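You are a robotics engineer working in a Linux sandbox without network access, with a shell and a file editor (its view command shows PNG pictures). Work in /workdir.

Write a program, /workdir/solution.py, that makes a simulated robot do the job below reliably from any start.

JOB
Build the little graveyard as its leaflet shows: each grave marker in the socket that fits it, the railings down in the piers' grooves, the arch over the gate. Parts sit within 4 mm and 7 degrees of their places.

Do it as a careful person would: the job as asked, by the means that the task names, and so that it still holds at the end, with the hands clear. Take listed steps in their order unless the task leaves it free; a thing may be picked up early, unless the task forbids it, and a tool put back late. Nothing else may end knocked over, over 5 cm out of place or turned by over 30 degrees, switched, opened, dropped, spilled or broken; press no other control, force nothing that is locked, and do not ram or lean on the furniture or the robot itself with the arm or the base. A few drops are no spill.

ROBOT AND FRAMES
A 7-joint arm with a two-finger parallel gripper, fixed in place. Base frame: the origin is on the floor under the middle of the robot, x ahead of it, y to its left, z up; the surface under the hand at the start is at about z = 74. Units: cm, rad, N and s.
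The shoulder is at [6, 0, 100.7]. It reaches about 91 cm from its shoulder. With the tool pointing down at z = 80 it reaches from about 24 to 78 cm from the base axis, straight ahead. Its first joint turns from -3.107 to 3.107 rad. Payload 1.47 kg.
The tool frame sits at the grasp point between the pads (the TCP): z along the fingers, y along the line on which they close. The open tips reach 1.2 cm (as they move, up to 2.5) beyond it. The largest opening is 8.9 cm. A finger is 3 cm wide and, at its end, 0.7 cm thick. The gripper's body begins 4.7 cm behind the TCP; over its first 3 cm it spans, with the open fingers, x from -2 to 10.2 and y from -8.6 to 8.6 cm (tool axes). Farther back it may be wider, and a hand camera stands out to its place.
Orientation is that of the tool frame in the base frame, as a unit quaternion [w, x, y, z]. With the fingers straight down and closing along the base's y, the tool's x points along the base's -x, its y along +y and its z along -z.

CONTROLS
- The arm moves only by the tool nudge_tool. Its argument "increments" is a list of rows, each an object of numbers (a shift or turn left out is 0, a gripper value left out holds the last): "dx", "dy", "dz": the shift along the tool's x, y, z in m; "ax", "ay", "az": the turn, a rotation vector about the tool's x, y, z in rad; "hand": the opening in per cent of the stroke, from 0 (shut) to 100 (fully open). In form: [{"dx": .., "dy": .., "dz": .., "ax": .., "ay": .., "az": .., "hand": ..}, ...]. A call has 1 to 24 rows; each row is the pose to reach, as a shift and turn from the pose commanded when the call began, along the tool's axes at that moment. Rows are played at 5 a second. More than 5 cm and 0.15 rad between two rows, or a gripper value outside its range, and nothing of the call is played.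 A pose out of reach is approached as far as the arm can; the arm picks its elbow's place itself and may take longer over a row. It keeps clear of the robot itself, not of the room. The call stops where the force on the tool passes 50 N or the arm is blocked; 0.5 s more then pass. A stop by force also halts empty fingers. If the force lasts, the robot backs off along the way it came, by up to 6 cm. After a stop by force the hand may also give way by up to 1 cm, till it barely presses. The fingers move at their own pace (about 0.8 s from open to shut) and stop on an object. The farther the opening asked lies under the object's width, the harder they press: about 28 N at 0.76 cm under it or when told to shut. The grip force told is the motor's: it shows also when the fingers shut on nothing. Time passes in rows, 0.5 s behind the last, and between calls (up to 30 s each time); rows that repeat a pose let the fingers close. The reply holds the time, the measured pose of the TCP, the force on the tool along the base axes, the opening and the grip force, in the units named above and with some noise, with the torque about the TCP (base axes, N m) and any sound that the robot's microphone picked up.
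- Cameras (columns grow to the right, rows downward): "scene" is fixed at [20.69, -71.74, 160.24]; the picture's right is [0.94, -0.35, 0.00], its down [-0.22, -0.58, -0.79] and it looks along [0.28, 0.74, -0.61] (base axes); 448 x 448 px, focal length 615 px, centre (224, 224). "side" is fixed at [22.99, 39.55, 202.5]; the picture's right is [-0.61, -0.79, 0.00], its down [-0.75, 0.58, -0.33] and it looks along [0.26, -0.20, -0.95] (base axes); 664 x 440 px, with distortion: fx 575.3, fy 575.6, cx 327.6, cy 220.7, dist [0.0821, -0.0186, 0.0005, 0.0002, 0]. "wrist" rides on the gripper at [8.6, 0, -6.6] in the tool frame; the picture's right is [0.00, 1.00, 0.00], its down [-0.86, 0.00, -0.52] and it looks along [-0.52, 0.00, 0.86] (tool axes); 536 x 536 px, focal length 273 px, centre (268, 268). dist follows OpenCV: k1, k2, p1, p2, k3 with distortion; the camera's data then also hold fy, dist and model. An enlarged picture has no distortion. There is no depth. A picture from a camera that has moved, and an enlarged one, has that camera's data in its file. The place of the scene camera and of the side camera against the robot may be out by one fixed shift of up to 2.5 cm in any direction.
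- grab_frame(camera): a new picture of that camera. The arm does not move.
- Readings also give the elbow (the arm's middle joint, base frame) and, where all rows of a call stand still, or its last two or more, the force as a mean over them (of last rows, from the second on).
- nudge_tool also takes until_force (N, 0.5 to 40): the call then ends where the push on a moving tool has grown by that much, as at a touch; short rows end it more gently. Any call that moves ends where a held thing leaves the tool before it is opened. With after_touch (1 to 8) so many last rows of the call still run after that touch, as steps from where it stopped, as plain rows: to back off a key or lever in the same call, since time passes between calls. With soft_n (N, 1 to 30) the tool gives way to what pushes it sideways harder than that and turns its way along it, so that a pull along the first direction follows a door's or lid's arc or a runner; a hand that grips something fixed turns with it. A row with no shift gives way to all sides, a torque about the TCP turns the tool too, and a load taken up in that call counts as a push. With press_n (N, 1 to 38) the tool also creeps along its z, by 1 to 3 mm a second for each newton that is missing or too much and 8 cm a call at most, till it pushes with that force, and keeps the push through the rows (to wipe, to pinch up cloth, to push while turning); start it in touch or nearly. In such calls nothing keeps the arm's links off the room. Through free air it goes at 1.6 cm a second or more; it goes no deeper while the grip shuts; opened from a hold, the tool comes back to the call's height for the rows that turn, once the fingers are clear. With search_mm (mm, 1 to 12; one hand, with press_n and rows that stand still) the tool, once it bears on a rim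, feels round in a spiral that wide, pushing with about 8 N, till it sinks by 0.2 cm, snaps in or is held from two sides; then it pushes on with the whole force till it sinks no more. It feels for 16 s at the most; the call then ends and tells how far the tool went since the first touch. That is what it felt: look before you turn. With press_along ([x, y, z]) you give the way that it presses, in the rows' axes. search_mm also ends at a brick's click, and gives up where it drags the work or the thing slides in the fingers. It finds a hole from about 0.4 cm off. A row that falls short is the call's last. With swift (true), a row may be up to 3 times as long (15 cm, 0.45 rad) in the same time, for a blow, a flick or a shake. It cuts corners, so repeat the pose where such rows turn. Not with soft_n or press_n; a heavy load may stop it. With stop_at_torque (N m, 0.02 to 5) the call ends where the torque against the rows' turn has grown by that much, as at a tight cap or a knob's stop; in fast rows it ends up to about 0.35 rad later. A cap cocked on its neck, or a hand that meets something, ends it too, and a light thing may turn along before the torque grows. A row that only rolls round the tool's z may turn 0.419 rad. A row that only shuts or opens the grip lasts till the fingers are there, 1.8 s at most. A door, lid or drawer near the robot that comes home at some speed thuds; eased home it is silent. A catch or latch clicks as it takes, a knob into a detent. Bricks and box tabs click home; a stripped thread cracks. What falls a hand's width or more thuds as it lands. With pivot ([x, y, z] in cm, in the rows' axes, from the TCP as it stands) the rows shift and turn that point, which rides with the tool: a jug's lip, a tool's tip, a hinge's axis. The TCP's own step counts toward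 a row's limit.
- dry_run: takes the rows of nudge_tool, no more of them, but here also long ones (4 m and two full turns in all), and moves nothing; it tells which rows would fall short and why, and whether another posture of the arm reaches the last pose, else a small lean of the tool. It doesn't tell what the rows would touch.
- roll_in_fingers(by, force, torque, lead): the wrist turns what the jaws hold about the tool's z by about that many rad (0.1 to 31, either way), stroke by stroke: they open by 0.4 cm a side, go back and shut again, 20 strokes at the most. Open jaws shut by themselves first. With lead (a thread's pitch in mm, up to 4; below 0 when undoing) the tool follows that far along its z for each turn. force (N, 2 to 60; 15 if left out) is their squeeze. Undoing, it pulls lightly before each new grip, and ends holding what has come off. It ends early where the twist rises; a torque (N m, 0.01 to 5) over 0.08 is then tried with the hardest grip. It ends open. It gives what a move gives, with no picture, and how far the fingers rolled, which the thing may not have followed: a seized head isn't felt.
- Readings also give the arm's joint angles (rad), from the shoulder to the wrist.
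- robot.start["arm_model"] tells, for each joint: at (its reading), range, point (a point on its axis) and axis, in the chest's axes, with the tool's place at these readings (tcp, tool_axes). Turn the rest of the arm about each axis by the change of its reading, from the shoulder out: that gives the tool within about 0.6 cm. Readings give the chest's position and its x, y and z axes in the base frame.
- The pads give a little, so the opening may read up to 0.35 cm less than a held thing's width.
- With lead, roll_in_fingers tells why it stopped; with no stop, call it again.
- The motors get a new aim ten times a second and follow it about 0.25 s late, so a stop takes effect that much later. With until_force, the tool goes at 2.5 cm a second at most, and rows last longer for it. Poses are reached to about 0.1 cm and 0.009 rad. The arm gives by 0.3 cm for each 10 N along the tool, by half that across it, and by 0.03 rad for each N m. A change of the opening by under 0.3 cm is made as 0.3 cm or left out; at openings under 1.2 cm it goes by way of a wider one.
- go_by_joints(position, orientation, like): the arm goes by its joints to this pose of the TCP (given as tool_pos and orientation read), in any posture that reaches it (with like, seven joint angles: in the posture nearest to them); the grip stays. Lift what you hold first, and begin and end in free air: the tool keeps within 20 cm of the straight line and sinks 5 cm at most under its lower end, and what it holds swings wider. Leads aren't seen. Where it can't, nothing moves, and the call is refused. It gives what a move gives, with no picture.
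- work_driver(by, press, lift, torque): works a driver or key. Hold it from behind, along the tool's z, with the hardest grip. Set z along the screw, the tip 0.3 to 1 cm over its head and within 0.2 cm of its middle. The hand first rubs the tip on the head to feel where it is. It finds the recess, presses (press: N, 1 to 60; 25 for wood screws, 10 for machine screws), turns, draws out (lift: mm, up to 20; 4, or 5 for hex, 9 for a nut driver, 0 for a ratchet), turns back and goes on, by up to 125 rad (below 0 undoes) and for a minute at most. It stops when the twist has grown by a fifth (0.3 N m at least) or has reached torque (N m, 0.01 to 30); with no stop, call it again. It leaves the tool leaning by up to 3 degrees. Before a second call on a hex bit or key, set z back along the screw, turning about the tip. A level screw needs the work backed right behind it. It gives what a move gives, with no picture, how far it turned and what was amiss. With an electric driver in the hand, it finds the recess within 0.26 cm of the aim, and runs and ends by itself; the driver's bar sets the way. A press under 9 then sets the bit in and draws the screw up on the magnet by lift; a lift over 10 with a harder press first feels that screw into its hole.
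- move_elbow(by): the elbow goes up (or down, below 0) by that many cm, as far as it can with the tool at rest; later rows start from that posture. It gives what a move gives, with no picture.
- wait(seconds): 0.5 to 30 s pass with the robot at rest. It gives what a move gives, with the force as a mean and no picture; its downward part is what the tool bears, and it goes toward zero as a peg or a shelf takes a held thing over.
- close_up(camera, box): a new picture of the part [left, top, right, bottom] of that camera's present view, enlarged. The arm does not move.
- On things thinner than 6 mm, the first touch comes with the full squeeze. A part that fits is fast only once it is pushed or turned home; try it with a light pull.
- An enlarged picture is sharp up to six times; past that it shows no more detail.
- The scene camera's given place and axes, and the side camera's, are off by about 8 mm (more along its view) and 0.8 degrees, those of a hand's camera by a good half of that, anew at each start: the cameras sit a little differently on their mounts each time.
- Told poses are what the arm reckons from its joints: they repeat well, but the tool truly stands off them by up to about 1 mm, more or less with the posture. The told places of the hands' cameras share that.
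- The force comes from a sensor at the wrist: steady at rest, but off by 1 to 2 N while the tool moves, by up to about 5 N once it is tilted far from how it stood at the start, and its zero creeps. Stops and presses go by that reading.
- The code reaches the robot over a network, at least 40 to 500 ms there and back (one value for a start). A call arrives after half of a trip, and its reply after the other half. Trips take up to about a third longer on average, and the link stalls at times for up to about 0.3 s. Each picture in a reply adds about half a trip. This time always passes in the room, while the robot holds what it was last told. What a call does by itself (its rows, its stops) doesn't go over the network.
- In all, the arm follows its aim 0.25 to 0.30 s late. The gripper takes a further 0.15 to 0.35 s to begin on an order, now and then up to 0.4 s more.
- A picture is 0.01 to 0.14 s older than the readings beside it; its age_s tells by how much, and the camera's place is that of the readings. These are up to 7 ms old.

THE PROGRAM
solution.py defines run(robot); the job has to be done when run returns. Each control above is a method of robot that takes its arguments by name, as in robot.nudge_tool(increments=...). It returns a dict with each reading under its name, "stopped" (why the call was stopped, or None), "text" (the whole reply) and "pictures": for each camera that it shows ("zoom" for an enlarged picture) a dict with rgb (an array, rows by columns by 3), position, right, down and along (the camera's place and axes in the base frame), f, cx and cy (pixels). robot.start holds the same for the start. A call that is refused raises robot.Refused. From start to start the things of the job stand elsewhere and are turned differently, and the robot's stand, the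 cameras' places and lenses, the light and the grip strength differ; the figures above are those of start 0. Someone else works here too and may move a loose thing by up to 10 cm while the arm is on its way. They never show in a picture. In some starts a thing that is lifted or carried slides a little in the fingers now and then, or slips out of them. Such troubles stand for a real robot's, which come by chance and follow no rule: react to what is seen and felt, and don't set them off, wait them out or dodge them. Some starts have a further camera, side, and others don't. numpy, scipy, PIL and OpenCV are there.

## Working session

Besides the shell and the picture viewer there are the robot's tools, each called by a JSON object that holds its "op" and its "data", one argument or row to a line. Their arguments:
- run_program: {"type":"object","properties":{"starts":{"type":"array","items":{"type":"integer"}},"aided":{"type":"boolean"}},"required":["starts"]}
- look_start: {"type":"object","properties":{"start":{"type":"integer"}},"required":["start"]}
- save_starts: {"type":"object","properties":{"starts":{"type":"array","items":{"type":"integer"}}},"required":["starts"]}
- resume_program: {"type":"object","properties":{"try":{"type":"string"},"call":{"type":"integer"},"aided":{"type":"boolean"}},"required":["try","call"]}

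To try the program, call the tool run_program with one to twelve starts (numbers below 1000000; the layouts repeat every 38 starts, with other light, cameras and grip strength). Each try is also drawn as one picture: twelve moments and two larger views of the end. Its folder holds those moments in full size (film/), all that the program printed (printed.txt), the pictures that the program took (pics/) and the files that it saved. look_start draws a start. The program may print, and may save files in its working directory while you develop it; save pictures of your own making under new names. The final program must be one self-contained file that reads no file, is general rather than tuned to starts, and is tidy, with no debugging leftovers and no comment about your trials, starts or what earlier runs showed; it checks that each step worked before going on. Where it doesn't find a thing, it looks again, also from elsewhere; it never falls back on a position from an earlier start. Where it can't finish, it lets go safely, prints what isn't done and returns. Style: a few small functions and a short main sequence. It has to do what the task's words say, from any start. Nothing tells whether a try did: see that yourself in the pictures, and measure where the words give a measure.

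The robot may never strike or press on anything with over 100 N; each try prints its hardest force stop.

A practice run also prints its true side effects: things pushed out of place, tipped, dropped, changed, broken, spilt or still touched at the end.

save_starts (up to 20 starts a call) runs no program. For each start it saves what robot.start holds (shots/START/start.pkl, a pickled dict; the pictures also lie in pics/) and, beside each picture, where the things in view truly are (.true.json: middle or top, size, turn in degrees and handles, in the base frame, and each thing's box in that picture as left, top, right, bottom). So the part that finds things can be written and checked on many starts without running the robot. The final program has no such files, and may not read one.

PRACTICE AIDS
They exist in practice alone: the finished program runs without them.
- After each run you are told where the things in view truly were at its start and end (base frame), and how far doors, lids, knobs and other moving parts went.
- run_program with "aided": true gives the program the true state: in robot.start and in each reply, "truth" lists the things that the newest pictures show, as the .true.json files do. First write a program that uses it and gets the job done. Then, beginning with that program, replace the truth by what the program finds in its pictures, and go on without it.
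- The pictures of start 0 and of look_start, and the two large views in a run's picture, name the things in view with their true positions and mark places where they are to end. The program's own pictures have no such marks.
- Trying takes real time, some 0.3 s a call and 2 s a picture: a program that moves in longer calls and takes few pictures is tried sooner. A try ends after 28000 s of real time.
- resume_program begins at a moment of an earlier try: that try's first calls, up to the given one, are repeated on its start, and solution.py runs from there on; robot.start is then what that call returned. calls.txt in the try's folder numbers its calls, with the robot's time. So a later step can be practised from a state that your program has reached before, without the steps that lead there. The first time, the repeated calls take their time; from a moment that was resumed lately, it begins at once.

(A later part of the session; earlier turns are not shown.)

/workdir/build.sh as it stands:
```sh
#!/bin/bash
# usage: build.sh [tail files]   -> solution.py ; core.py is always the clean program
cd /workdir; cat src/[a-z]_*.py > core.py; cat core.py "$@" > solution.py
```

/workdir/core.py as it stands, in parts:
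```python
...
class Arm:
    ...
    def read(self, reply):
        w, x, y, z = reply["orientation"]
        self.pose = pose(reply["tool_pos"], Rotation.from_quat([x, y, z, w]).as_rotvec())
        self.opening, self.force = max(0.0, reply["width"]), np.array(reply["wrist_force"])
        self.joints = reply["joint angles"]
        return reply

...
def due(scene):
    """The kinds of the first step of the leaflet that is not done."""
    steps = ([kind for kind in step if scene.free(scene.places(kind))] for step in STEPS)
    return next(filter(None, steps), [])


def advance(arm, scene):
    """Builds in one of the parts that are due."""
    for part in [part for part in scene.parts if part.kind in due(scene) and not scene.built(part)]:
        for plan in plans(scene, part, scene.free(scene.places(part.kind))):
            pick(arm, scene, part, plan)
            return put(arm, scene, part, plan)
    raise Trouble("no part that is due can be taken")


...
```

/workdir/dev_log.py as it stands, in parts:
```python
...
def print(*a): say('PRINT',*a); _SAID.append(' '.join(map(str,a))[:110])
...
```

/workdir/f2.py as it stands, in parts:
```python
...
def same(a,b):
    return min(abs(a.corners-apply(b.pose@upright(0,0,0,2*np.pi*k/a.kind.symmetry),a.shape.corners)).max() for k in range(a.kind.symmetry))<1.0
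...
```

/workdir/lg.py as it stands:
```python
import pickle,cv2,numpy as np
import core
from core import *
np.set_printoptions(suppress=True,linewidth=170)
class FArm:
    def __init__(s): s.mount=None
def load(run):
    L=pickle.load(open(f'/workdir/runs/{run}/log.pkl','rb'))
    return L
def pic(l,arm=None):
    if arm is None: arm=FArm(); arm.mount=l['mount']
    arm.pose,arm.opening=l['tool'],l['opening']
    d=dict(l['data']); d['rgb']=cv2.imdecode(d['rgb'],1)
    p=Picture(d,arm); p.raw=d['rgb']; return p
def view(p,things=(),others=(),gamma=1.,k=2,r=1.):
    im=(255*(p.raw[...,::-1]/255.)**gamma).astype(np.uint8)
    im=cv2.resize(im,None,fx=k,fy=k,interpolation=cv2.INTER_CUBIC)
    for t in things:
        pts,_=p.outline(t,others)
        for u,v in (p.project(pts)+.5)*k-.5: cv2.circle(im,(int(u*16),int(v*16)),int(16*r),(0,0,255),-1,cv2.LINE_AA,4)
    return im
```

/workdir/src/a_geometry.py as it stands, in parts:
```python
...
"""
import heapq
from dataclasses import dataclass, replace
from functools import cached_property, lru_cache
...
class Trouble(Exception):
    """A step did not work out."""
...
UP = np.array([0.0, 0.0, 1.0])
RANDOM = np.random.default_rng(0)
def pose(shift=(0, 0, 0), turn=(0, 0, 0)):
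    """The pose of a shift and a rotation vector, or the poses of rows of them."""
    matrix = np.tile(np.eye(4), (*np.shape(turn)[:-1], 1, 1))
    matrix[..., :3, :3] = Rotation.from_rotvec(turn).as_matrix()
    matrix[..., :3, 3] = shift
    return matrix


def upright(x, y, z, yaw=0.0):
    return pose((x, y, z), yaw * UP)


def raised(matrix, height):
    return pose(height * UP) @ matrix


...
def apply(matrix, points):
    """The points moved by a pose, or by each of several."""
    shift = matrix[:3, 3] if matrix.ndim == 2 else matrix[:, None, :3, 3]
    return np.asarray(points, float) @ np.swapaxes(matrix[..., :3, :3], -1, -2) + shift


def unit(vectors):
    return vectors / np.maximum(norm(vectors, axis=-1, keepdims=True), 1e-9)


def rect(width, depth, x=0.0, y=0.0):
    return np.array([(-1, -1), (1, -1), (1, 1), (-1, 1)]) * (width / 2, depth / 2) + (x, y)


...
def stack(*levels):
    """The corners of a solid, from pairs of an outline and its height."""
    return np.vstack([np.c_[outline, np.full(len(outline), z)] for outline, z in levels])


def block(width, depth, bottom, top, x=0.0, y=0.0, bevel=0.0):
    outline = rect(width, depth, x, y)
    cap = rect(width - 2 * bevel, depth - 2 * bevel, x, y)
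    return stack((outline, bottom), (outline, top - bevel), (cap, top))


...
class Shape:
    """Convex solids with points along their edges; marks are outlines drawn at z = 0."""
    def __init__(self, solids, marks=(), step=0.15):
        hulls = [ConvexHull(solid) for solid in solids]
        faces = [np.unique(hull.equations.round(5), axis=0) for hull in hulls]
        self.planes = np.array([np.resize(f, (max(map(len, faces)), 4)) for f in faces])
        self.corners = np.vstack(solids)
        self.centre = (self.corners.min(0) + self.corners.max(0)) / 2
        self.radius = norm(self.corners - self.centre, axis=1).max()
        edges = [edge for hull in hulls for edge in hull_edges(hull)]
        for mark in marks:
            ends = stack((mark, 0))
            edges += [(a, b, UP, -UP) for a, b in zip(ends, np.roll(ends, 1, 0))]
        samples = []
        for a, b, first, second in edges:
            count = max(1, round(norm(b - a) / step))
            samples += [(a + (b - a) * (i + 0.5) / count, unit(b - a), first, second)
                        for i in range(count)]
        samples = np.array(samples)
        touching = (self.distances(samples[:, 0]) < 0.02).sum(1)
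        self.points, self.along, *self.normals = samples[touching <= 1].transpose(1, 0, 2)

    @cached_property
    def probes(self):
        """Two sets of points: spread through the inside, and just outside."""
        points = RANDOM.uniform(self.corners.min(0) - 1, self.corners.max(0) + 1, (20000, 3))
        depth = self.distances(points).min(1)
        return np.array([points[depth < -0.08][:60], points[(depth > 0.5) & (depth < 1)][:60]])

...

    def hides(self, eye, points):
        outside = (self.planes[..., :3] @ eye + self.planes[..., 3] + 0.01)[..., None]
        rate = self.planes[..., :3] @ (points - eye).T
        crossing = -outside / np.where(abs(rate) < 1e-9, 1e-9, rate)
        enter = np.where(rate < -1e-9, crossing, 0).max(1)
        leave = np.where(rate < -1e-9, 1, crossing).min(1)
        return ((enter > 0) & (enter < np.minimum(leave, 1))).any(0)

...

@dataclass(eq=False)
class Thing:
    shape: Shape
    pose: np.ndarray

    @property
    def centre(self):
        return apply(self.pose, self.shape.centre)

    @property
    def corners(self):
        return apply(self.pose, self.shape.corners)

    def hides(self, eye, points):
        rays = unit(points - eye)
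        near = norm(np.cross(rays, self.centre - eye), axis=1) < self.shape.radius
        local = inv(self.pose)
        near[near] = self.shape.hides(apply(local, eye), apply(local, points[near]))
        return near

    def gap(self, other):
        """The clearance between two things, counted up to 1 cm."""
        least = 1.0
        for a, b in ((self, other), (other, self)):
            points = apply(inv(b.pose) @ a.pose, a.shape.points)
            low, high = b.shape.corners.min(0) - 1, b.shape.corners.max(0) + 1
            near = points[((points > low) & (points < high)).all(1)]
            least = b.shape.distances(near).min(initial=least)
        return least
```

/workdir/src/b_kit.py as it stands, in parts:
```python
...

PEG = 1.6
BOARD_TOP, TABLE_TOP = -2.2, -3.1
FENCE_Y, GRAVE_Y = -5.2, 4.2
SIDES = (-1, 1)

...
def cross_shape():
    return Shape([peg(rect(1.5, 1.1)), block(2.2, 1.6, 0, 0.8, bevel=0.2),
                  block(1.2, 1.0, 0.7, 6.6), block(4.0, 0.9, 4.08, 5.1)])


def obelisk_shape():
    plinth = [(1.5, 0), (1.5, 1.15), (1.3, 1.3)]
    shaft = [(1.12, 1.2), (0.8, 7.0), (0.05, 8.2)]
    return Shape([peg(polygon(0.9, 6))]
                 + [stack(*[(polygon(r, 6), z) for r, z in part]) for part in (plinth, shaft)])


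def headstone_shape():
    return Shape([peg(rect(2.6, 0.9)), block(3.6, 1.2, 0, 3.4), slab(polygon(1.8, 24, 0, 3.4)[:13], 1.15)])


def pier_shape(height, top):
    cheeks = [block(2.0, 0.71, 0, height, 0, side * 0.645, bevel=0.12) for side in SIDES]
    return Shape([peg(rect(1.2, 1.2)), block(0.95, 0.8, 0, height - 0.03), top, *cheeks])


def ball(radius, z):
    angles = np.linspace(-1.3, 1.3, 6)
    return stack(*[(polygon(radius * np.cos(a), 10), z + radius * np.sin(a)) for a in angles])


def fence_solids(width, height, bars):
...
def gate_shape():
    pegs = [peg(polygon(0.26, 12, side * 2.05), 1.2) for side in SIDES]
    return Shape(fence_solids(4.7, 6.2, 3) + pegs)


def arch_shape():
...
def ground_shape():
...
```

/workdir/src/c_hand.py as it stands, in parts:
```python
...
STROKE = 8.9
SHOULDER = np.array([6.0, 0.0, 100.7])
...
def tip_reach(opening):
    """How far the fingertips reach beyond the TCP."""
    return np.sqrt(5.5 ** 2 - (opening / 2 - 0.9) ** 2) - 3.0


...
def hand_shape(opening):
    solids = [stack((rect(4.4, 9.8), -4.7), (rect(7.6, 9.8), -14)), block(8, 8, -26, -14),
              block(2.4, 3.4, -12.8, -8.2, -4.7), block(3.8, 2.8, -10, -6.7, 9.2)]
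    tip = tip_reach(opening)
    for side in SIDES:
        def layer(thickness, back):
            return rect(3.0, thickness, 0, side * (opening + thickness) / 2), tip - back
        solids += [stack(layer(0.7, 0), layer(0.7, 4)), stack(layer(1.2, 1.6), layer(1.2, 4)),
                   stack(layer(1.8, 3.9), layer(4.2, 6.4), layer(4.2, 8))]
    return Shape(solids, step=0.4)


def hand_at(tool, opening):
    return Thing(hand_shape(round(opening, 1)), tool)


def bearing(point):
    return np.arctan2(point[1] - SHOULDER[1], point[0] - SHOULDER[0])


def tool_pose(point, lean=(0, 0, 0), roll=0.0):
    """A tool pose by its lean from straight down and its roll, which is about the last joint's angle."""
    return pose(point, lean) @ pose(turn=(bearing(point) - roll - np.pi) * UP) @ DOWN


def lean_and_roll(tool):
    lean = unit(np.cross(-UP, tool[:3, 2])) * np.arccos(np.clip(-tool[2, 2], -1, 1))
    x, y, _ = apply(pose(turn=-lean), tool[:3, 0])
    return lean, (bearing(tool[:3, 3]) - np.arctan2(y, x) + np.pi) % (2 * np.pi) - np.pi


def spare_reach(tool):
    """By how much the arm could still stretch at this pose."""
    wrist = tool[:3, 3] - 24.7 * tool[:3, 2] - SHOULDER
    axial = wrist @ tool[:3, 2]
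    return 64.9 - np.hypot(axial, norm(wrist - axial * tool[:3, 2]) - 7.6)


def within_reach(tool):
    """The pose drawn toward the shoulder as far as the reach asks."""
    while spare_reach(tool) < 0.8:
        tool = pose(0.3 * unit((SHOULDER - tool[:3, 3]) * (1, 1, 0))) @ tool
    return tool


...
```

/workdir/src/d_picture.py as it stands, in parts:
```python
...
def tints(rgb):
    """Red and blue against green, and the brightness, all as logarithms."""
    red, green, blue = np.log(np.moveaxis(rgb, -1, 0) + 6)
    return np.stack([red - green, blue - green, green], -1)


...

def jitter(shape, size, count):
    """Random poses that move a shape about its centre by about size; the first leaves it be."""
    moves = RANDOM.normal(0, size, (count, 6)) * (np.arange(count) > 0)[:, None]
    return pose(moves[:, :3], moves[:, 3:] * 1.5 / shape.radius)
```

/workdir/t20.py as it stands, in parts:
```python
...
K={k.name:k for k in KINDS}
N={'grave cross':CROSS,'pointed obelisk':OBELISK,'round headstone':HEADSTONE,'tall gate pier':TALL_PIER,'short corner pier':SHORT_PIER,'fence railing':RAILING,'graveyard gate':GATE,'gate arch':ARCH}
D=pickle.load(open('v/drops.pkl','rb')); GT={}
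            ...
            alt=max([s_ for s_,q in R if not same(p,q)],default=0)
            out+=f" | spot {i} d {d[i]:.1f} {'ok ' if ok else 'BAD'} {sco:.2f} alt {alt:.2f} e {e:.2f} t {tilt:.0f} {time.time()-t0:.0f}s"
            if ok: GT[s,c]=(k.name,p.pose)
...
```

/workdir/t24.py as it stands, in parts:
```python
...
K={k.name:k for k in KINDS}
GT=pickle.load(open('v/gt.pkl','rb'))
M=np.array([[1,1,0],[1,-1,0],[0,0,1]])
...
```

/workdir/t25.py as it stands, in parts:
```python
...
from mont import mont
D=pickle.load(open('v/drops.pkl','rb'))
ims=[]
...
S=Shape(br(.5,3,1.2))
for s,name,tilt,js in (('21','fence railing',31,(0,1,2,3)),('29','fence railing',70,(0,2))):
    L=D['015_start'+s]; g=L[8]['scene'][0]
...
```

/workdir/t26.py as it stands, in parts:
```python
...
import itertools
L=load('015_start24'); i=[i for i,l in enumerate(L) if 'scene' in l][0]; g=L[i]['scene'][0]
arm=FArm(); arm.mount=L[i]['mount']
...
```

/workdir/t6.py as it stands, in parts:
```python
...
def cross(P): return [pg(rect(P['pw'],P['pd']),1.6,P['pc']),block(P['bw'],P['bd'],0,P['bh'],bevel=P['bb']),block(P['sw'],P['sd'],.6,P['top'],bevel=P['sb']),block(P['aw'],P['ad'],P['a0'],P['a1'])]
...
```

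```bash
cd /workdir && rm -rf src_bak2 && cp -r src src_bak2 && python - <<'E'
import re
def sub(f,a,b,n=1):
    s=open(f).read(); assert s.count(a)>=1,(f,a); s=s.replace(a,b) if n==0 else s.replace(a,b,n); open(f,'w').write(s)
A='src/a_geometry.py'
sub(A,"import heapq\n","")
sub(A,'''def raised(matrix, height):''','''def aligned(source, target):
    """The least turn that takes one direction to another."""
    return pose(turn=Rotation.align_vectors([target], [source])[0].as_rotvec())


def raised(matrix, height):''')
sub(A,'''        self.centre = (self.corners.min(0) + self.corners.max(0)) / 2
        self.radius = norm(self.corners - self.centre, axis=1).max()
''','''        self.centre = (self.corners.min(0) + self.corners.max(0)) / 2
        self.extent = self.corners.max(0) - self.centre
        self.radius = norm(self.corners - self.centre, axis=1).max()
''')
sub(A,'''transpose(1, 0, 2)

''','''transpose(1, 0, 2)
        self.skin = np.vstack([self.points, self.corners])

''')
sub(A,'''        points = RANDOM.uniform(self.corners.min(0) - 1, self.corners.max(0) + 1, (20000, 3))
''','''        points = self.centre + RANDOM.uniform(-1, 1, (20000, 3)) * (self.extent + 1)
''')
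sub(A,'''    def hides(self, eye, points):
        rays =''','''    @property
    def bottom(self):
        return self.corners[:, 2].min()

    def hides(self, eye, points):
        rays =''')
sub(A,'''            points = apply(inv(b.pose) @ a.pose, a.shape.points)
            low, high = b.shape.corners.min(0) - 1, b.shape.corners.max(0) + 1
            near = points[((points > low) & (points < high)).all(1)]
''','''            points = apply(inv(b.pose) @ a.pose, a.shape.skin)
            near = points[(abs(points - b.shape.centre) < b.shape.extent + 1).all(1)]
''')
B='src/b_kit.py'
s=open(B).read()
i=s.index('@dataclass(eq=False)\nclass Kind'); 
s=s[:i]+'''@dataclass(eq=False)
class Kind:
    name: str
    shape: Shape
    colour: list    # the ranges of its tints in light and in shade, counted from those of the grass
    symmetry: int   # so many turns about z look the same
    places: list    # where it is built in: x, y, z on the ground
    holders: list   # where the board has a holder for it: x, y, yaw
    entries: list   # the heights above its place at which it meets a guide
    grips: list     # the fingers' closing direction, the width there, and the point x, y, z

    @property
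    def foot(self):
        return -self.shape.corners[:, 2].min()

    @cached_property
    def turns(self):
        return pose(turn=np.outer(np.arange(self.symmetry) * 2 * np.pi / self.symmetry, UP))


BROWN = [[(0.53, 0.7), (0.24, 0.6), (-0.5, 0.35)], [(0.25, 0.7), (0.24, 0.8), (-1.4, -0.3)]]
BLACK = [[(0.55, 0.7), (-0.32, -0.17), (-0.6, 0.05)], [(0.3, 0.75), (-0.32, 0.4), (-2.5, -0.5)]]
BLUE = [[(0.4, 0.85), (-1.0, -0.35), (-1.5, 0.6)]]
GREY = [[(0.38, 0.7), (-0.28, 0.13), (-1.5, 1.0)]]
GOLD = [[(-0.9, 0.25), (0.6, 2.2), (-1.0, 1.2)]]
LENGTHWISE, ACROSS, ENDWISE = np.eye(3)
SLOTS = [(-21.5, 13.5, 0), (-9.5, 13.5, 0)]

CROSS = Kind("cross", cross_shape(), BROWN, 2, [(7.8, GRAVE_Y, 0)], [(22.5, -4.5, 0)], [PEG],
             [(ACROSS, 1.0, (0, 0, 4.7)), (LENGTHWISE, 4.0, (0, 0, 4.6)), (LENGTHWISE, 1.2, (0, 0, 2.6)),
              (ENDWISE, 8.2, (0, 0, 2.5))])
OBELISK = Kind("obelisk", obelisk_shape(), BLUE, 6, [(0, GRAVE_Y, 0)], [(-19.5, 4.5, np.pi / 6)], [PEG],
               [(ACROSS, 1.7, (0, 0, 5.0)), (LENGTHWISE, 1.95, (0, 0, 5.0)), (ACROSS, 2.6, (0, 0, 0.6))])
HEADSTONE = Kind("headstone", headstone_shape(), GREY, 2, [(-7.8, GRAVE_Y, 0)], [(27.5, 4.0, np.pi / 2)], [PEG],
                 [(ACROSS, 1.2, (0, 0, 3.4)), (LENGTHWISE, 3.6, (0, 0, 2.8)), (ENDWISE, 6.8, (0, 0, 1.8))])
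TALL_PIER = Kind("tall pier", pier_shape(8.5, block(0.8, 0.8, 8.4, 9.3, bevel=0.15)), GREY, 2,
                 [(side * 3.6, FENCE_Y, 0) for side in SIDES], [(-28.5, 5, np.pi / 2), (18.5, 4.5, 0)], [PEG],
                 [(way, 2.0, (0, 0, z)) for z in (6.8, 4.2, 1.6) for way in (ACROSS, LENGTHWISE)])
SHORT_PIER = Kind("short pier", pier_shape(5.8, ball(0.48, 6.2)), GREY, 2,
                  [(side * 11.2, FENCE_Y, 0) for side in SIDES], [(-28, -4, np.pi / 2), (-20.5, -4.5, 0)], [PEG],
                  [(way, 2.0, (0, 0, z)) for z in (4.3, 1.8) for way in (ACROSS, LENGTHWISE)])
RAILING = Kind("railing", Shape(fence_solids(6.5, 5.0, 5)), BLACK, 2,
               [(side * 7.4, FENCE_Y, 0) for side in SIDES], SLOTS, [8.5, 5.8],
               [(ACROSS, 0.5, (x, 0, 3.9)) for x in (0, 0.6, 2.2)]
               + [(LENGTHWISE, 6.5, (0, 0, z)) for z in (3.8, 2.6, 1.2)] + [(ENDWISE, 5.05, (0, 0, 2.79))])
GATE = Kind("gate", gate_shape(), GOLD, 2, [(0, FENCE_Y, 0)], [*SLOTS, (1.5, 13.5, 0)], [8.5, 1.2],
            [(ACROSS, 0.5, (0, 0, 4.9))]
            + [(LENGTHWISE, 4.7, (0, 0, z)) for z in (4.8, 3.0, 1.2)] + [(ENDWISE, 6.25, (0, 0, 3.39))])
ARCH = Kind("arch", arch_shape(), GREY, 2, [(0, FENCE_Y, 8.5)], [], [0.8],
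            [(ACROSS, 1.4, (x, 0, z)) for x, z in ((0, 4.4), (1.4, 4.2), (3.1, 2.8))]
            + [((0.83, 0, 0.56), 1.95, (3.0, 0, 2.75))])
STEPS = [(CROSS, OBELISK, HEADSTONE), (TALL_PIER,), (SHORT_PIER,), (RAILING,), (GATE,), (ARCH,)]
KINDS = [kind for step in STEPS for kind in step]


def board_shape():
    holders = {}
    for kind in KINDS:
        foot = kind.shape.corners[kind.shape.corners[:, 2] < 0.5 - kind.foot]
        for x, y, yaw in kind.holders:
            width, depth, _ = np.ptp(apply(upright(0, 0, 0, yaw), foot), axis=0) + 1.1
            holders.setdefault((x, y), block(width, depth, BOARD_TOP, BOARD_TOP + HOLDER, x, y))
    stops = [block(width, depth, BOARD_TOP, BOARD_TOP + 0.8, i * (13.6 - width / 2), j * (8.6 - depth / 2))
             for width, depth in ((2.5, 0.5), (0.5, 2.5)) for i, j in product(SIDES, SIDES)]
    return Shape([block(66, 30, TABLE_TOP, BOARD_TOP, 0, 6), *holders.values(), *stops], step=0.3)


GROUND = ground_shape()
BOARD = board_shape()
TABLE = Shape([block(200, 90, TABLE_TOP - 3, TABLE_TOP)], step=50)
LEAFLET = Shape([stack((rect(42, 19.5, 0, 33), TABLE_TOP), (rect(42, 5, 0, 40.3), 23.7))], step=0.5)


@dataclass(eq=False)
class Part(Thing):
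    kind: Kind

    def sits_at(self, place, within=0.25):
        """Tells whether the part has that pose, or one that looks the same."""
        off = inv(place) @ self.pose
        twist = np.sin(np.arctan2(off[1, 0], off[0, 0]) * self.kind.symmetry / 2) * 2 / self.kind.symmetry
        return norm(off[:3, 3]) < within and np.hypot(twist, norm(off[:3, 2] - UP)) < within / 3


class Scene:
    def __init__(self, ground, grass):
        self.ground, self.grass, self.parts = ground, grass, []

    def fixed(self):
        return [Thing(shape, self.ground.pose) for shape in (GROUND, BOARD, TABLE, LEAFLET)]

    def things(self, without=None):
        return self.fixed() + [part for part in self.parts if part is not without]

    def at(self, x, y, z, yaw=0.0):
        return self.ground.pose @ upright(x, y, z, yaw)

    def places(self, kind):
        return [self.at(*place) for place in kind.places]

    def holders(self, kind):
        return [self.at(x, y, BOARD_TOP + kind.foot, yaw) for x, y, yaw in kind.holders]

    def on_mat(self, kind, postures):
        """The poses in which a part rests on the mat in front of the board."""
        return [self.at(x, MAT_Y, TABLE_TOP - Thing(kind.shape, posture).bottom) @ posture
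                for x in MAT_XS for posture in postures]

    def free(self, places):
        return [place for place in places if not any(part.sits_at(place) for part in self.parts)]

    def lacks(self, kind):
        return len(kind.places) > sum(part.kind is kind for part in self.parts)

    def built(self, part):
        return any(map(part.sits_at, self.places(part.kind)))

    def loose(self):
        return [part for part in self.parts if not self.built(part)]

    def holds(self, part):
        """Tells whether the part stands in a holder or a socket."""
        return any(part.sits_at(place, 0.8) for place in self.places(part.kind) + self.holders(part.kind))


'''
s=s.replace('''PEG = 1.6
BOARD_TOP, TABLE_TOP = -2.2, -3.1
FENCE_Y, GRAVE_Y = -5.2, 4.2
''','''PEG, HOLDER = 1.6, 1.2
BOARD_TOP, TABLE_TOP = -2.2, -3.1
FENCE_Y, GRAVE_Y = -5.2, 4.2
MAT_Y, MAT_XS = -18, (0, -10, 10, -20, 20)
''')
open(B,'w').write(s)
C='src/c_hand.py'
sub(C,"block(3.8, 2.8, -10, -6.7, 9.2)]","block(9.2, 3.4, -10.5, -6.7, 6.6)]")
sub(C,'''def bearing(point):
    return np.arctan2(point[1] - SHOULDER[1], point[0] - SHOULDER[0])
''','''def bearing(point):
    return np.arctan2(point[..., 1] - SHOULDER[1], point[..., 0] - SHOULDER[0])
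''')
s=open(C).read()
i=s.index('def lean_and_roll'); j=s.index('def within_reach')
s=s[:i]+'''def lean_and_roll(tool):
    x, z = tool[..., :3, 0], tool[..., :3, 2]
    lean = unit(np.cross(-UP, z)) * np.arccos(np.clip(-z[..., 2:], -1, 1))
    level = x + z * x[..., 2:] / np.maximum(1 - z[..., 2:], 1e-9)
    return lean, (bearing(tool[..., :3, 3]) - np.arctan2(level[..., 1], level[..., 0]) + np.pi) % (2 * np.pi) - np.pi


def spare_reach(tool):
    """By how much the arm could still stretch at this pose."""
    z = tool[..., :3, 2]
    wrist = tool[..., :3, 3] - 24.7 * z - SHOULDER
    return 64.9 - np.hypot((wrist * z).sum(-1), norm(np.cross(wrist, z), axis=-1) - 7.6)


'''+s[j:]
s=s.replace("return pose(point, lean) @ pose(turn=(bearing(point) - roll","return pose(point, lean) @ pose(turn=(bearing(np.array(point)) - roll")
open(C,'w').write(s)
D='src/d_picture.py'
sub(D,'''    """Red and blue against green, and the brightness, all as logarithms."""
    red, green, blue = np.log(np.moveaxis(rgb, -1, 0) + 6)
    return np.stack([red - green, blue - green, green], -1)
''','''    """Purple against green, red against blue, and the brightness, all as logarithms."""
    red, green, blue = np.log(np.moveaxis(rgb, -1, 0) + 6)
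    return np.stack([red + blue - 2 * green, red - blue, green], -1)
''')
s=open(D).read()
i=s.index('def jitter')
s=s[:i]+'''def jitter(shape, size, count):
    """Random poses in a shape's frame that move it by about size; the first leaves it be."""
    moves = RANDOM.normal(0, size, (count, 6)) * (np.arange(count) > 0)[:, None]
    levers = np.sqrt(shape.extent @ shape.extent - shape.extent ** 2)
    return pose(shape.centre) @ pose(moves[:, :3], 1.3 * moves[:, 3:] / levers) @ pose(-shape.centre)


'''
open(D,'w').write(s)
E
cat > src/f_plan.py <<'E'
# ---------------------------------------------------------------- planning

TILTS = pose(turn=np.outer(np.radians(np.arange(-180, 180, 10)), ACROSS))
LEANS = np.radians([0, -10, 10, -20, 20])
PAD_SPOTS = [(0, 1.0), (0, 0.5), (0, 0.2)]
PAD_SPOTS += [(side * aside, depth) for aside, depth in ((0.9, 0.55), (1.15, 0.35), (1.32, 0.17)) for side in SIDES]
LEAST_GAP, GOOD_GAP = 0.2, 0.65
STANDING = [upright(0, 0, 0, yaw) for yaw in (0, np.pi / 2)]
LYING = [pose(turn=side * np.pi / 2 * ACROSS) @ posture for side in SIDES for posture in STANDING]


@dataclass
class Plan:
    hold: np.ndarray    # the tool's pose in the frame of the held part
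    width: float
    depth: float        # so far the fingertips reach past the grip's point
    lean: float         # by so much the closing fingers tip the part
    cost: float
    goal: np.ndarray = None
    entries: list = None

    @property
    def opening(self):
        return min(STROKE, self.width + 1.4 + 5 * abs(self.lean))

    @cached_property
    def approach(self):
        """The tool's pose in the frame of the part before the fingers close."""
        pads = pose((tip_reach(self.width) - self.depth) * UP)
        return self.hold @ pads @ pose(turn=(self.lean, 0, 0)) @ inv(pads)


@lru_cache(None)
def grasps(kind):
    """All ways to hold a part, as plans that still lack a goal."""
    found = []
    for (rank, (direction, width, point)), (aside, depth) in product(enumerate(kind.grips), PAD_SPOTS):
        frames = pose(point) @ aligned(ACROSS, direction) @ np.vstack([TILTS, TILTS @ pose(turn=np.pi * UP)])
        holds = frames @ pose((aside, 0, depth - tip_reach(width)))
        leans = LEANS if width < 2.1 and depth > 0.5 else LEANS[:1]
        for hold, lean in product(holds, leans):
            cost = 0.2 * rank + 0.7 * (1 / depth - 1) + 4 * abs(lean)
            found += [Plan(turn @ hold, width, depth, lean, cost) for turn in kind.turns]
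    return found


def way_out(scene, tool, held=None):
    """Poses from tool up to the carrying height; an empty hand first backs off along its fingers."""
    tops = [scene.ground.pose[2, 3] + 9.3] + [part.corners[:, 2].max() for part in scene.parts if scene.built(part)]
    rise = max(3.0, max(tops) + 1.7 - min(hand_at(tool, 2).bottom, held.bottom if held else np.inf))
    back = np.zeros(3) if held else tool[:3, 2] * (-1, -1, 0) / max(-tool[2, 2], 0.5)
    return [within_reach(pose(height * UP + min(height, 4) * back) @ tool)
            for height in np.linspace(0, rise, int(rise / 1.5) + 2)]


def gaps(scene, part, place, tool, plan):
    """Yields the clearances on the ways to and from tool, with the part resting at place and with it held.

    The fingertips may come down to the fixed tops, and the part may start in touch with others.
    """
    fixed = [Thing(thing.shape, raised(thing.pose, -0.3)) for thing in scene.fixed()]
    others, resting = [other for other in scene.parts if other is not part], Thing(part.shape, place)
    yield from map(hand_at(tool, plan.opening).gap, [*fixed, resting, *others])
    yield from map(hand_at(tool, plan.width).gap, [*fixed, *others])
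    yield GOOD_GAP * (hand_at(plan.hold, plan.width + 0.4).gap(Thing(part.shape, np.eye(4))) > 0)
    for empty in way_out(scene, tool)[1:]:
        yield from map(hand_at(empty, plan.opening).gap, [*fixed, resting, *others])
    loose = [other for other in scene.loose() if other is not part]
    for loaded in way_out(scene, tool, resting):
        yield from map(hand_at(loaded, plan.width).gap, [*fixed, *others])
        held = Thing(part.shape, loaded @ inv(plan.hold))
        yield from (held.gap(other) + 0.4 * (place is part.pose) for other in loose)


def room(scene, part, place, tool, plan, wanted):
    """The least of those clearances; it stops at one that is less than wanted."""
    least = GOOD_GAP
    for gap in gaps(scene, part, place, tool, plan):
        least = min(least, gap)
        if least < wanted:
            break
    return least


def strain(tools):
    """For each pose, a cost for leaning and for nearing the limits of the arm."""
    lean, roll = lean_and_roll(tools)
    lean, spare = norm(lean, axis=-1), spare_reach(tools)
    roll = abs(roll) + 0.6 * np.maximum(0, lean - 0.4)
    cost = lean + np.maximum(0, lean - 0.5) + np.maximum(0, roll - 2) + 0.2 * np.maximum(0, 2.5 - spare)
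    return np.where((spare > 0.8) & (roll < 2.75) & (lean < 1.12), cost, np.inf)


def best_plan(scene, part, places, entries):
    """The best way to bring the part to one of the places, or None."""
    plans = [plan for plan in grasps(part.kind) if not plan.lean] if scene.holds(part) else grasps(part.kind)
    picks, goals = part.pose @ [plan.approach for plan in plans], np.reshape(places, (-1, 1, 4, 4))
    puts = goals @ [plan.hold for plan in plans]
    low_camera = 2 * np.maximum(0, -puts[..., 2, 0] - 0.4)
    costs = [plan.cost for plan in plans] + strain(picks) + strain(puts) + low_camera
    best, lowest, rooms = None, 100.0, {}
    for g, p in zip(*np.unravel_index(np.argsort(costs, axis=None, kind="stable"), costs.shape)):
        wanted = max(LEAST_GAP, GOOD_GAP - (lowest - 0.1 - costs[g, p]) / 4)
        if wanted > GOOD_GAP:
            break
        if p not in rooms:
            rooms[p] = room(scene, part, part.pose, picks[p], plans[p], wanted)
        if rooms[p] >= wanted:
            least = min(rooms[p], room(scene, part, places[g], puts[g, p], replace(plans[p], lean=0), wanted))
            if least >= wanted:
                best = replace(plans[p], goal=places[g], entries=entries)
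                lowest = costs[g, p] + 4 * (GOOD_GAP - least)
    return best


def due(scene):
    """The kinds of the first step of the leaflet that is not done."""
    steps = ([kind for kind in step if scene.free(scene.places(kind))] for step in STEPS)
    return next(filter(None, steps), [])


def stations(scene, kind):
    """Where a part is put on its way: upright or, failing that, lying handily; each with its entries."""
    if kind in (RAILING, GATE):
        yield scene.holders(kind), [HOLDER]
    else:
        yield scene.on_mat(kind, STANDING), []
    yield scene.on_mat(kind, LYING), []


def errands(scene):
    """Yields parts with places to bring them to, the most useful first."""
    loose = sorted(scene.loose(), key=lambda part: part.kind not in due(scene))
    for part in loose:
        if part.kind in due(scene):
            yield part, scene.free(scene.places(part.kind)), part.kind.entries
    for part in loose:
        for places, entries in stations(scene, part.kind):
            if any(part.sits_at(place, 1.0) for place in places):
                break
            yield part, scene.free(places), entries


def next_move(scene):
    for part, places, entries in errands(scene):
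        plan = best_plan(scene, part, places, entries)
        if plan:
            return part, plan
    raise Trouble("no part that is due can be taken")


E
./build.sh; cat > t27.py <<'E'
from lg import *
import time,sys
K={k.name:k for k in KINDS}
N={'grave cross':CROSS,'pointed obelisk':OBELISK,'round headstone':HEADSTONE,'tall gate pier':TALL_PIER,'short corner pier':SHORT_PIER,'fence railing':RAILING,'graveyard gate':GATE,'gate arch':ARCH}
D=pickle.load(open('v/drops.pkl','rb')); GT=pickle.load(open('v/gt.pkl','rb'))
def desc(sc,part,plan):
    pk=part.pose@plan.approach; pt=plan.goal@plan.hold
    f=lambda t:f"lean {np.degrees(norm(lean_and_roll(t)[0])):.0f} roll {lean_and_roll(t)[1]:.1f} cam {t[2,0]:.1f}"
    return f"w{plan.width} d{plan.depth} tip{np.degrees(plan.lean):.0f} pick {f(pk)} gap {room(sc,part,part.pose,pk,plan,0):.2f} put {f(pt)} gap {room(sc,part,plan.goal,pt,replace(plan,lean=0),0):.2f} at {(inv(sc.ground.pose)@plan.goal)[:3,3].round()}"
for (s,c),(name,ps) in GT.items():
    if sys.argv[1:] and s not in sys.argv[1:]: continue
    L=D['015_start'+s]; g,grass,n,parts=L[8]['scene']; sc=Scene(Thing(GROUND,g),grass); k=K[name]
    # scene as it would be with this single drop: earlier kinds built, later ones where they started
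    step=[i for i,st in enumerate(STEPS) if k in st][0]
    part=Part(k.shape,ps,k); sc.parts=[part]
    T={tuple(t['centre']):t for l in L[:9] for t in l['truth'] if t['name'] in N}
    rest=[p for p in (Part(K[n].shape,p,K[n]) for n,p in parts) if p.kind is not k]
    for p in rest:
        if any(norm(p.centre-c)<.5 and N[t['name']] is p.kind for c,t in T.items()) and p.gap(part)>-.2: sc.parts.append(p)
    for st in STEPS[:step]:
        for kk in st:
            sc.parts=[p for p in sc.parts if p.kind is not kk]+[q for q in (Part(kk.shape,pl,kk) for pl in sc.places(kk)) if q.gap(part)>-.2]
    print(s,name,f'tilt {np.degrees(np.arccos(ps[2,2])):.0f}',apply(inv(g),part.centre).round(1),flush=True)
    for it in range(4):
        t0=time.time(); plan=None
        for i,(places,entries) in enumerate([(sc.free(sc.places(k)),k.entries),*stations(sc,k)]):
            if i and any(part.sits_at(pl,1.) for pl in places): break
            plan=best_plan(sc,part,sc.free(places),entries)
            if plan: break
        print('    ','ABD'[i] if plan else 'NONE',desc(sc,part,plan) if plan else '',f'{time.time()-t0:.0f}s',flush=True)
        if not plan or i==0: break
        part.pose=plan.goal
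E
(OMP_NUM_THREADS=1 timeout 550 python t27.py 20 21 22 23 24 25 > o1.txt 2>&1 & OMP_NUM_THREADS=1 timeout 550 python t27.py 26 27 28 29 30 31 > o2.txt 2>&1; wait); cat o1.txt o2.txt
```

```text
20 tall pier tilt 0 [-9.2 -2.8  5.4]
     A w2.0 d1.0 tip0 pick lean 0 roll -1.8 cam -0.0 gap 0.65 put lean 0 roll -1.6 cam 0.0 gap 0.65 at [-4. -5.  0.] 1s
20 headstone tilt 90 [11.5  4.6  0.6]
     D w3.6 d0.55 tip0 pick lean 0 roll -1.1 cam -0.0 gap 0.39 put lean 0 roll 1.5 cam -0.0 gap 0.35 at [  0. -18.  -2.] 1s
     A w3.6 d0.35 tip0 pick lean 30 roll -1.6 cam -0.5 gap 0.42 put lean 60 roll 0.1 cam 0.9 gap 0.62 at [-8.  4.  0.] 0s
20 obelisk tilt 108 [-22.    4.   -0.4]
     A w1.95 d0.55 tip-10 pick lean 49 roll -1.0 cam -0.7 gap 0.21 put lean 60 roll 1.0 cam 0.9 gap 0.62 at [0. 4. 0.] 1s
20 cross tilt 0 [ 3.  -3.1  4.1]
     A w1.0 d1.0 tip0 pick lean 0 roll 1.1 cam 0.0 gap 0.65 put lean 0 roll 1.4 cam -0.0 gap 0.65 at [8. 4. 0.] 0s
21 railing tilt 32 [-15.    4.5   1.7]
     A w0.5 d1.0 tip0 pick lean 22 roll -1.2 cam -0.4 gap 0.65 put lean 10 roll -1.6 cam 0.2 gap 0.65 at [ 7. -5.  0.] 1s
21 railing tilt 90 [-9.2 13.5 -0.9]
     D w5.05 d0.55 tip0 pick lean 30 roll 1.8 cam -0.5 gap 0.65 put lean 60 roll 0.3 cam 0.9 gap 0.65 at [  0. -18.   0.] 6s
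     A w0.5 d1.0 tip0 pick lean 60 roll 1.9 cam 0.9 gap 0.65 put lean 30 roll 1.6 cam -0.5 gap 0.29 at [ 7. -5.  0.] 12s
21 gate tilt 122 [ -0.5 -10.2  -1. ]
     D w4.7 d0.35 tip0 pick lean 32 roll 0.2 cam 0.5 gap 0.65 put lean 0 roll -1.5 cam 0.0 gap 0.21 at [  0. -18.  -3.] 8s
     NONE  1s
21 arch tilt 29 [ 3.2 -2.4  3.5]
     B w1.95 d0.17 tip0 pick lean 27 roll -0.4 cam -0.0 gap 0.34 put lean 47 roll 1.5 cam -0.5 gap 0.31 at [  0. -18.  -3.] 10s
     A w1.4 d1.0 tip0 pick lean 0 roll 0.2 cam -0.0 gap 0.65 put lean 0 roll 1.7 cam -0.0 gap 0.65 at [ 0. -5.  9.] 0s
22 railing tilt 89 [-23.1  13.5  -1. ]
     D w5.05 d0.55 tip0 pick lean 29 roll 1.7 cam -0.5 gap 0.65 put lean 60 roll -0.5 cam 0.9 gap 0.65 at [  0. -18.   0.] 6s
     A w0.5 d1.0 tip0 pick lean 60 roll -2.1 cam 0.9 gap 0.65 put lean 30 roll -1.7 cam -0.5 gap 0.29 at [-7. -5. -0.] 12s
22 railing tilt 25 [ 4.5 -3.1  2.5]
     B w0.5 d0.55 tip0 pick lean 27 roll -1.6 cam 0.2 gap 0.45 put lean 10 roll 1.8 cam 0.2 gap 0.65 at [-22.  13.  -2.] 9s
     A w0.5 d1.0 tip0 pick lean 0 roll -1.4 cam 0.0 gap 0.65 put lean 0 roll -1.7 cam 0.0 gap 0.65 at [-7. -5. -0.] 0s
22 gate tilt 64 [ 1.3  9.  -0.1]
     D w4.7 d0.35 tip0 pick lean 26 roll -0.1 cam -0.4 gap 0.40 put lean 0 roll -1.8 cam 0.0 gap 0.21 at [-10. -18.  -3.] 2s
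     NONE  1s
22 arch tilt 0 [19.2  9.6  1. ]
     A w1.4 d1.0 tip0 pick lean 0 roll -1.0 cam -0.0 gap 0.65 put lean 0 roll 1.3 cam -0.0 gap 0.65 at [ 0. -5.  8.] 0s
23 short pier tilt 0 [ 0.7 -4.8  4.1]
     A w2.0 d0.55 tip0 pick lean 0 roll 1.7 cam 0.0 gap 0.65 put lean 0 roll 2.0 cam 0.0 gap 0.65 at [-11.  -5.  -0.] 1s
23 tall pier tilt 90 [-20.3   9.7  -1.1]
     D w2.0 d0.55 tip0 pick lean 0 roll 1.6 cam 0.0 gap 0.40 put lean 0 roll 1.8 cam 0.0 gap 0.65 at [  0. -18.  -2.] 2s
     A w2.0 d0.55 tip0 pick lean 60 roll -1.6 cam 0.9 gap 0.51 put lean 30 roll 0.2 cam -0.5 gap 0.65 at [-4. -5. -0.] 0s
23 tall pier tilt 90 [24.9  1.4 -1.2]
     A w2.0 d0.55 tip0 pick lean 60 roll -1.6 cam 0.9 gap 0.54 put lean 30 roll 0.2 cam -0.5 gap 0.22 at [-4. -5. -0.] 1s
23 short pier tilt 0 [-17.   -4.8   1.9]
     A w2.0 d1.0 tip0 pick lean 0 roll -1.6 cam -0.0 gap 0.65 put lean 0 roll -1.2 cam -0.0 gap 0.65 at [-11.  -5.  -0.] 0s
24 railing tilt 91 [-22.9   3.9  -1.3]
     D w5.05 d0.55 tip0 pick lean 18 roll 1.9 cam -0.3 gap 0.46 put lean 60 roll -0.2 cam 0.9 gap 0.65 at [ -0. -18.   0.] 4s
     A w0.5 d1.0 tip0 pick lean 60 roll -1.8 cam 0.9 gap 0.65 put lean 30 roll -1.5 cam -0.5 gap 0.29 at [-7. -5.  0.] 13s
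24 railing tilt 89 [ 0.4 -0.6  0.3]
     D w6.5 d0.2 tip0 pick lean 1 roll -0.1 cam -0.0 gap 0.34 put lean 0 roll 1.5 cam 0.0 gap 0.35 at [ -0. -18.  -3.] 1s
     B w6.5 d0.17 tip0 pick lean 30 roll -1.6 cam -0.5 gap 0.31 put lean 60 roll 0.3 cam 0.9 gap 0.46 at [-22.  14.  -2.] 1s
     A w0.5 d1.0 tip0 pick lean 0 roll -1.3 cam -0.0 gap 0.65 put lean 0 roll -1.5 cam -0.0 gap 0.65 at [-7. -5.  0.] 0s
24 gate tilt 72 [ 6.4 15.6 -0.8]
     B w4.7 d1.0 tip0 pick lean 12 roll 0.9 cam -0.2 gap 0.65 put lean 60 roll 0.3 cam 0.9 gap 0.65 at [-22.  14.  -1.] 2s
     A w0.5 d1.0 tip0 pick lean 0 roll -1.3 cam -0.0 gap 0.65 put lean 0 roll -1.6 cam -0.0 gap 0.65 at [-0. -5.  0.] 0s
25 tall pier tilt 90 [-25.   -3.7  -1.2]
     D w2.0 d0.55 tip0 pick lean 10 roll 0.7 cam -0.2 gap 0.33 put lean 10 roll -1.7 cam -0.2 gap 0.34 at [  0. -18.  -2.] 2s
     A w2.0 d0.55 tip0 pick lean 30 roll 1.3 cam -0.5 gap 0.52 put lean 60 roll 1.5 cam 0.9 gap 0.65 at [ 4. -5.  0.] 0s
25 headstone tilt 90 [31.4  9.6 -1.6]
     B w3.6 d0.35 tip0 pick lean 30 roll 2.0 cam -0.5 gap 0.44 put lean 60 roll 1.6 cam 0.9 gap 0.62 at [  0. -18.  -2.] 1s
     A w1.2 d1.0 tip0 pick lean 0 roll -0.1 cam -0.0 gap 0.65 put lean 0 roll 1.7 cam 0.0 gap 0.65 at [-8.  4.  0.] 0s
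26 short pier tilt 90 [-22.5 -14.2  -2.1]
     A w2.0 d0.55 tip0 pick lean 60 roll -0.2 cam 0.9 gap 0.54 put lean 30 roll -1.8 cam -0.5 gap 0.65 at [-11.  -5.   0.] 1s
26 tall pier tilt 0 [-10.8  -2.3   5.4]
     A w2.0 d1.0 tip0 pick lean 0 roll 0.8 cam 0.0 gap 0.65 put lean 0 roll 1.2 cam 0.0 gap 0.65 at [-4. -5.  0.] 1s
26 tall pier tilt 0 [18.1  3.6  4.4]
     A w2.0 d1.0 tip0 pick lean 0 roll 0.8 cam -0.0 gap 0.65 put lean 0 roll -2.0 cam -0.0 gap 0.65 at [-4. -5.  0.] 0s
26 short pier tilt 0 [-17.   -4.7   1.9]
     A w2.0 d1.0 tip0 pick lean 0 roll 0.9 cam -0.0 gap 0.65 put lean 0 roll 1.3 cam 0.0 gap 0.65 at [-11.  -5.   0.] 0s
27 tall pier tilt 0 [-9.7 -2.4  5.4]
     A w2.0 d1.0 tip0 pick lean 0 roll 1.0 cam 0.0 gap 0.65 put lean 0 roll 1.4 cam -0.0 gap 0.65 at [-4. -5.  0.] 0s
27 arch tilt 0 [10.4 17.4  1. ]
     A w1.4 d1.0 tip0 pick lean 0 roll -0.6 cam 0.0 gap 0.65 put lean 0 roll 1.3 cam -0.0 gap 0.65 at [-0. -5.  8.] 1s
27 headstone tilt 90 [13.9  8.8 -0.4]
     D w6.8 d0.35 tip0 pick lean 12 roll 0.0 cam -0.2 gap 0.46 put lean 40 roll -0.3 cam 0.6 gap 0.41 at [ -0. -18.  -2.] 1s
     A w3.6 d0.35 tip0 pick lean 30 roll -1.9 cam -0.5 gap 0.42 put lean 60 roll -0.1 cam 0.9 gap 0.62 at [-8.  4.  0.] 0s
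28 railing tilt 0 [-20.6  13.    1.5]
     A w0.5 d1.0 tip0 pick lean 0 roll -1.4 cam 0.0 gap 0.65 put lean 0 roll -1.6 cam 0.0 gap 0.65 at [-7. -5.  0.] 1s
28 railing tilt 76 [-8.8 10.4 -0.3]
     D w6.5 d0.2 tip0 pick lean 14 roll -0.0 cam -0.3 gap 0.31 put lean 0 roll -1.9 cam 0.0 gap 0.35 at [  0. -18.  -3.] 10s
     NONE  1s
28 gate tilt 18 [ 0.  -4.1  3.2]
     A w0.5 d1.0 tip0 pick lean 18 roll 1.4 cam 0.0 gap 0.65 put lean 0 roll -1.8 cam 0.0 gap 0.65 at [ 0. -5.  0.] 1s
29 railing tilt 70 [-17.6   6.5  -1. ]
     D w5.05 d0.2 tip0 pick lean 20 roll 1.7 cam -0.0 gap 0.23 put lean 0 roll -0.5 cam -0.0 gap 0.34 at [  0. -18.  -3.] 2s
     NONE  1s
29 railing tilt 0 [-3.7  7.3  2.7]
     A w0.5 d1.0 tip0 pick lean 0 roll -1.7 cam -0.0 gap 0.65 put lean 0 roll -1.7 cam -0.0 gap 0.65 at [-7. -5.  0.] 0s
29 gate tilt 90 [-5.3 17.4 -1.9]
     D w4.7 d0.35 tip0 pick lean 0 roll -1.5 cam -0.0 gap 0.23 put lean 0 roll -2.0 cam -0.0 gap 0.21 at [  0. -18.  -3.] 1s
     B w4.7 d0.17 tip0 pick lean 30 roll -1.8 cam -0.5 gap 0.32 put lean 60 roll 0.1 cam 0.9 gap 0.65 at [-22.  13.  -1.] 1s
     A w0.5 d1.0 tip0 pick lean 0 roll -1.4 cam -0.0 gap 0.65 put lean 0 roll -1.9 cam -0.0 gap 0.65 at [ 0. -5.  0.] 0s
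29 arch tilt 0 [19.  14.5  1.1]
     A w1.4 d1.0 tip0 pick lean 10 roll 1.8 cam -0.2 gap 0.65 put lean 10 roll -1.8 cam -0.2 gap 0.65 at [ 0. -5.  9.] 0s
30 railing tilt 90 [-18.7   8.   -1.9]
     D w6.5 d0.2 tip0 pick lean 0 roll 0.6 cam 0.0 gap 0.40 put lean 0 roll -1.2 cam 0.0 gap 0.35 at [  0. -18.  -3.] 4s
     NONE  1s
31 tall pier tilt 0 [-22.7   2.8   3.2]
     A w2.0 d1.0 tip0 pick lean 0 roll 0.7 cam 0.0 gap 0.65 put lean 0 roll 1.6 cam -0.0 gap 0.65 at [-4. -5.  0.] 0s
31 headstone tilt 0 [-2.6  5.1  3.4]
     A w1.2 d1.0 tip0 pick lean 0 roll 1.6 cam 0.0 gap 0.65 put lean 0 roll 1.7 cam -0.0 gap 0.65 at [-8.  4.  0.] 0s
31 obelisk tilt 75 [-15.9  -3.3  -0. ]
     A w1.7 d0.55 tip0 pick lean 50 roll -1.2 cam 0.6 gap 0.53 put lean 30 roll -0.6 cam -0.5 gap 0.65 at [-0.  4.  0.] 1s
31 cross tilt 86 [ 17.1 -11.5  -1.2]
     A w1.0 d1.0 tip0 pick lean 56 roll -0.2 cam 0.8 gap 0.53 put lean 30 roll -1.8 cam -0.5 gap 0.65 at [8. 4. 0.] 1s
27 cross tilt 93 [27.4 -3.3 -1.5]
     B w4.0 d0.35 tip0 pick lean 43 roll 1.3 cam -0.7 gap 0.35 put lean 50 roll 1.2 cam 0.8 gap 0.65 at [ -0. -18.  -2.] 0s
     A w1.0 d1.0 tip0 pick lean 0 roll -0.4 cam -0.0 gap 0.65 put lean 0 roll 1.2 cam -0.0 gap 0.65 at [8. 4. 0.] 0s
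```

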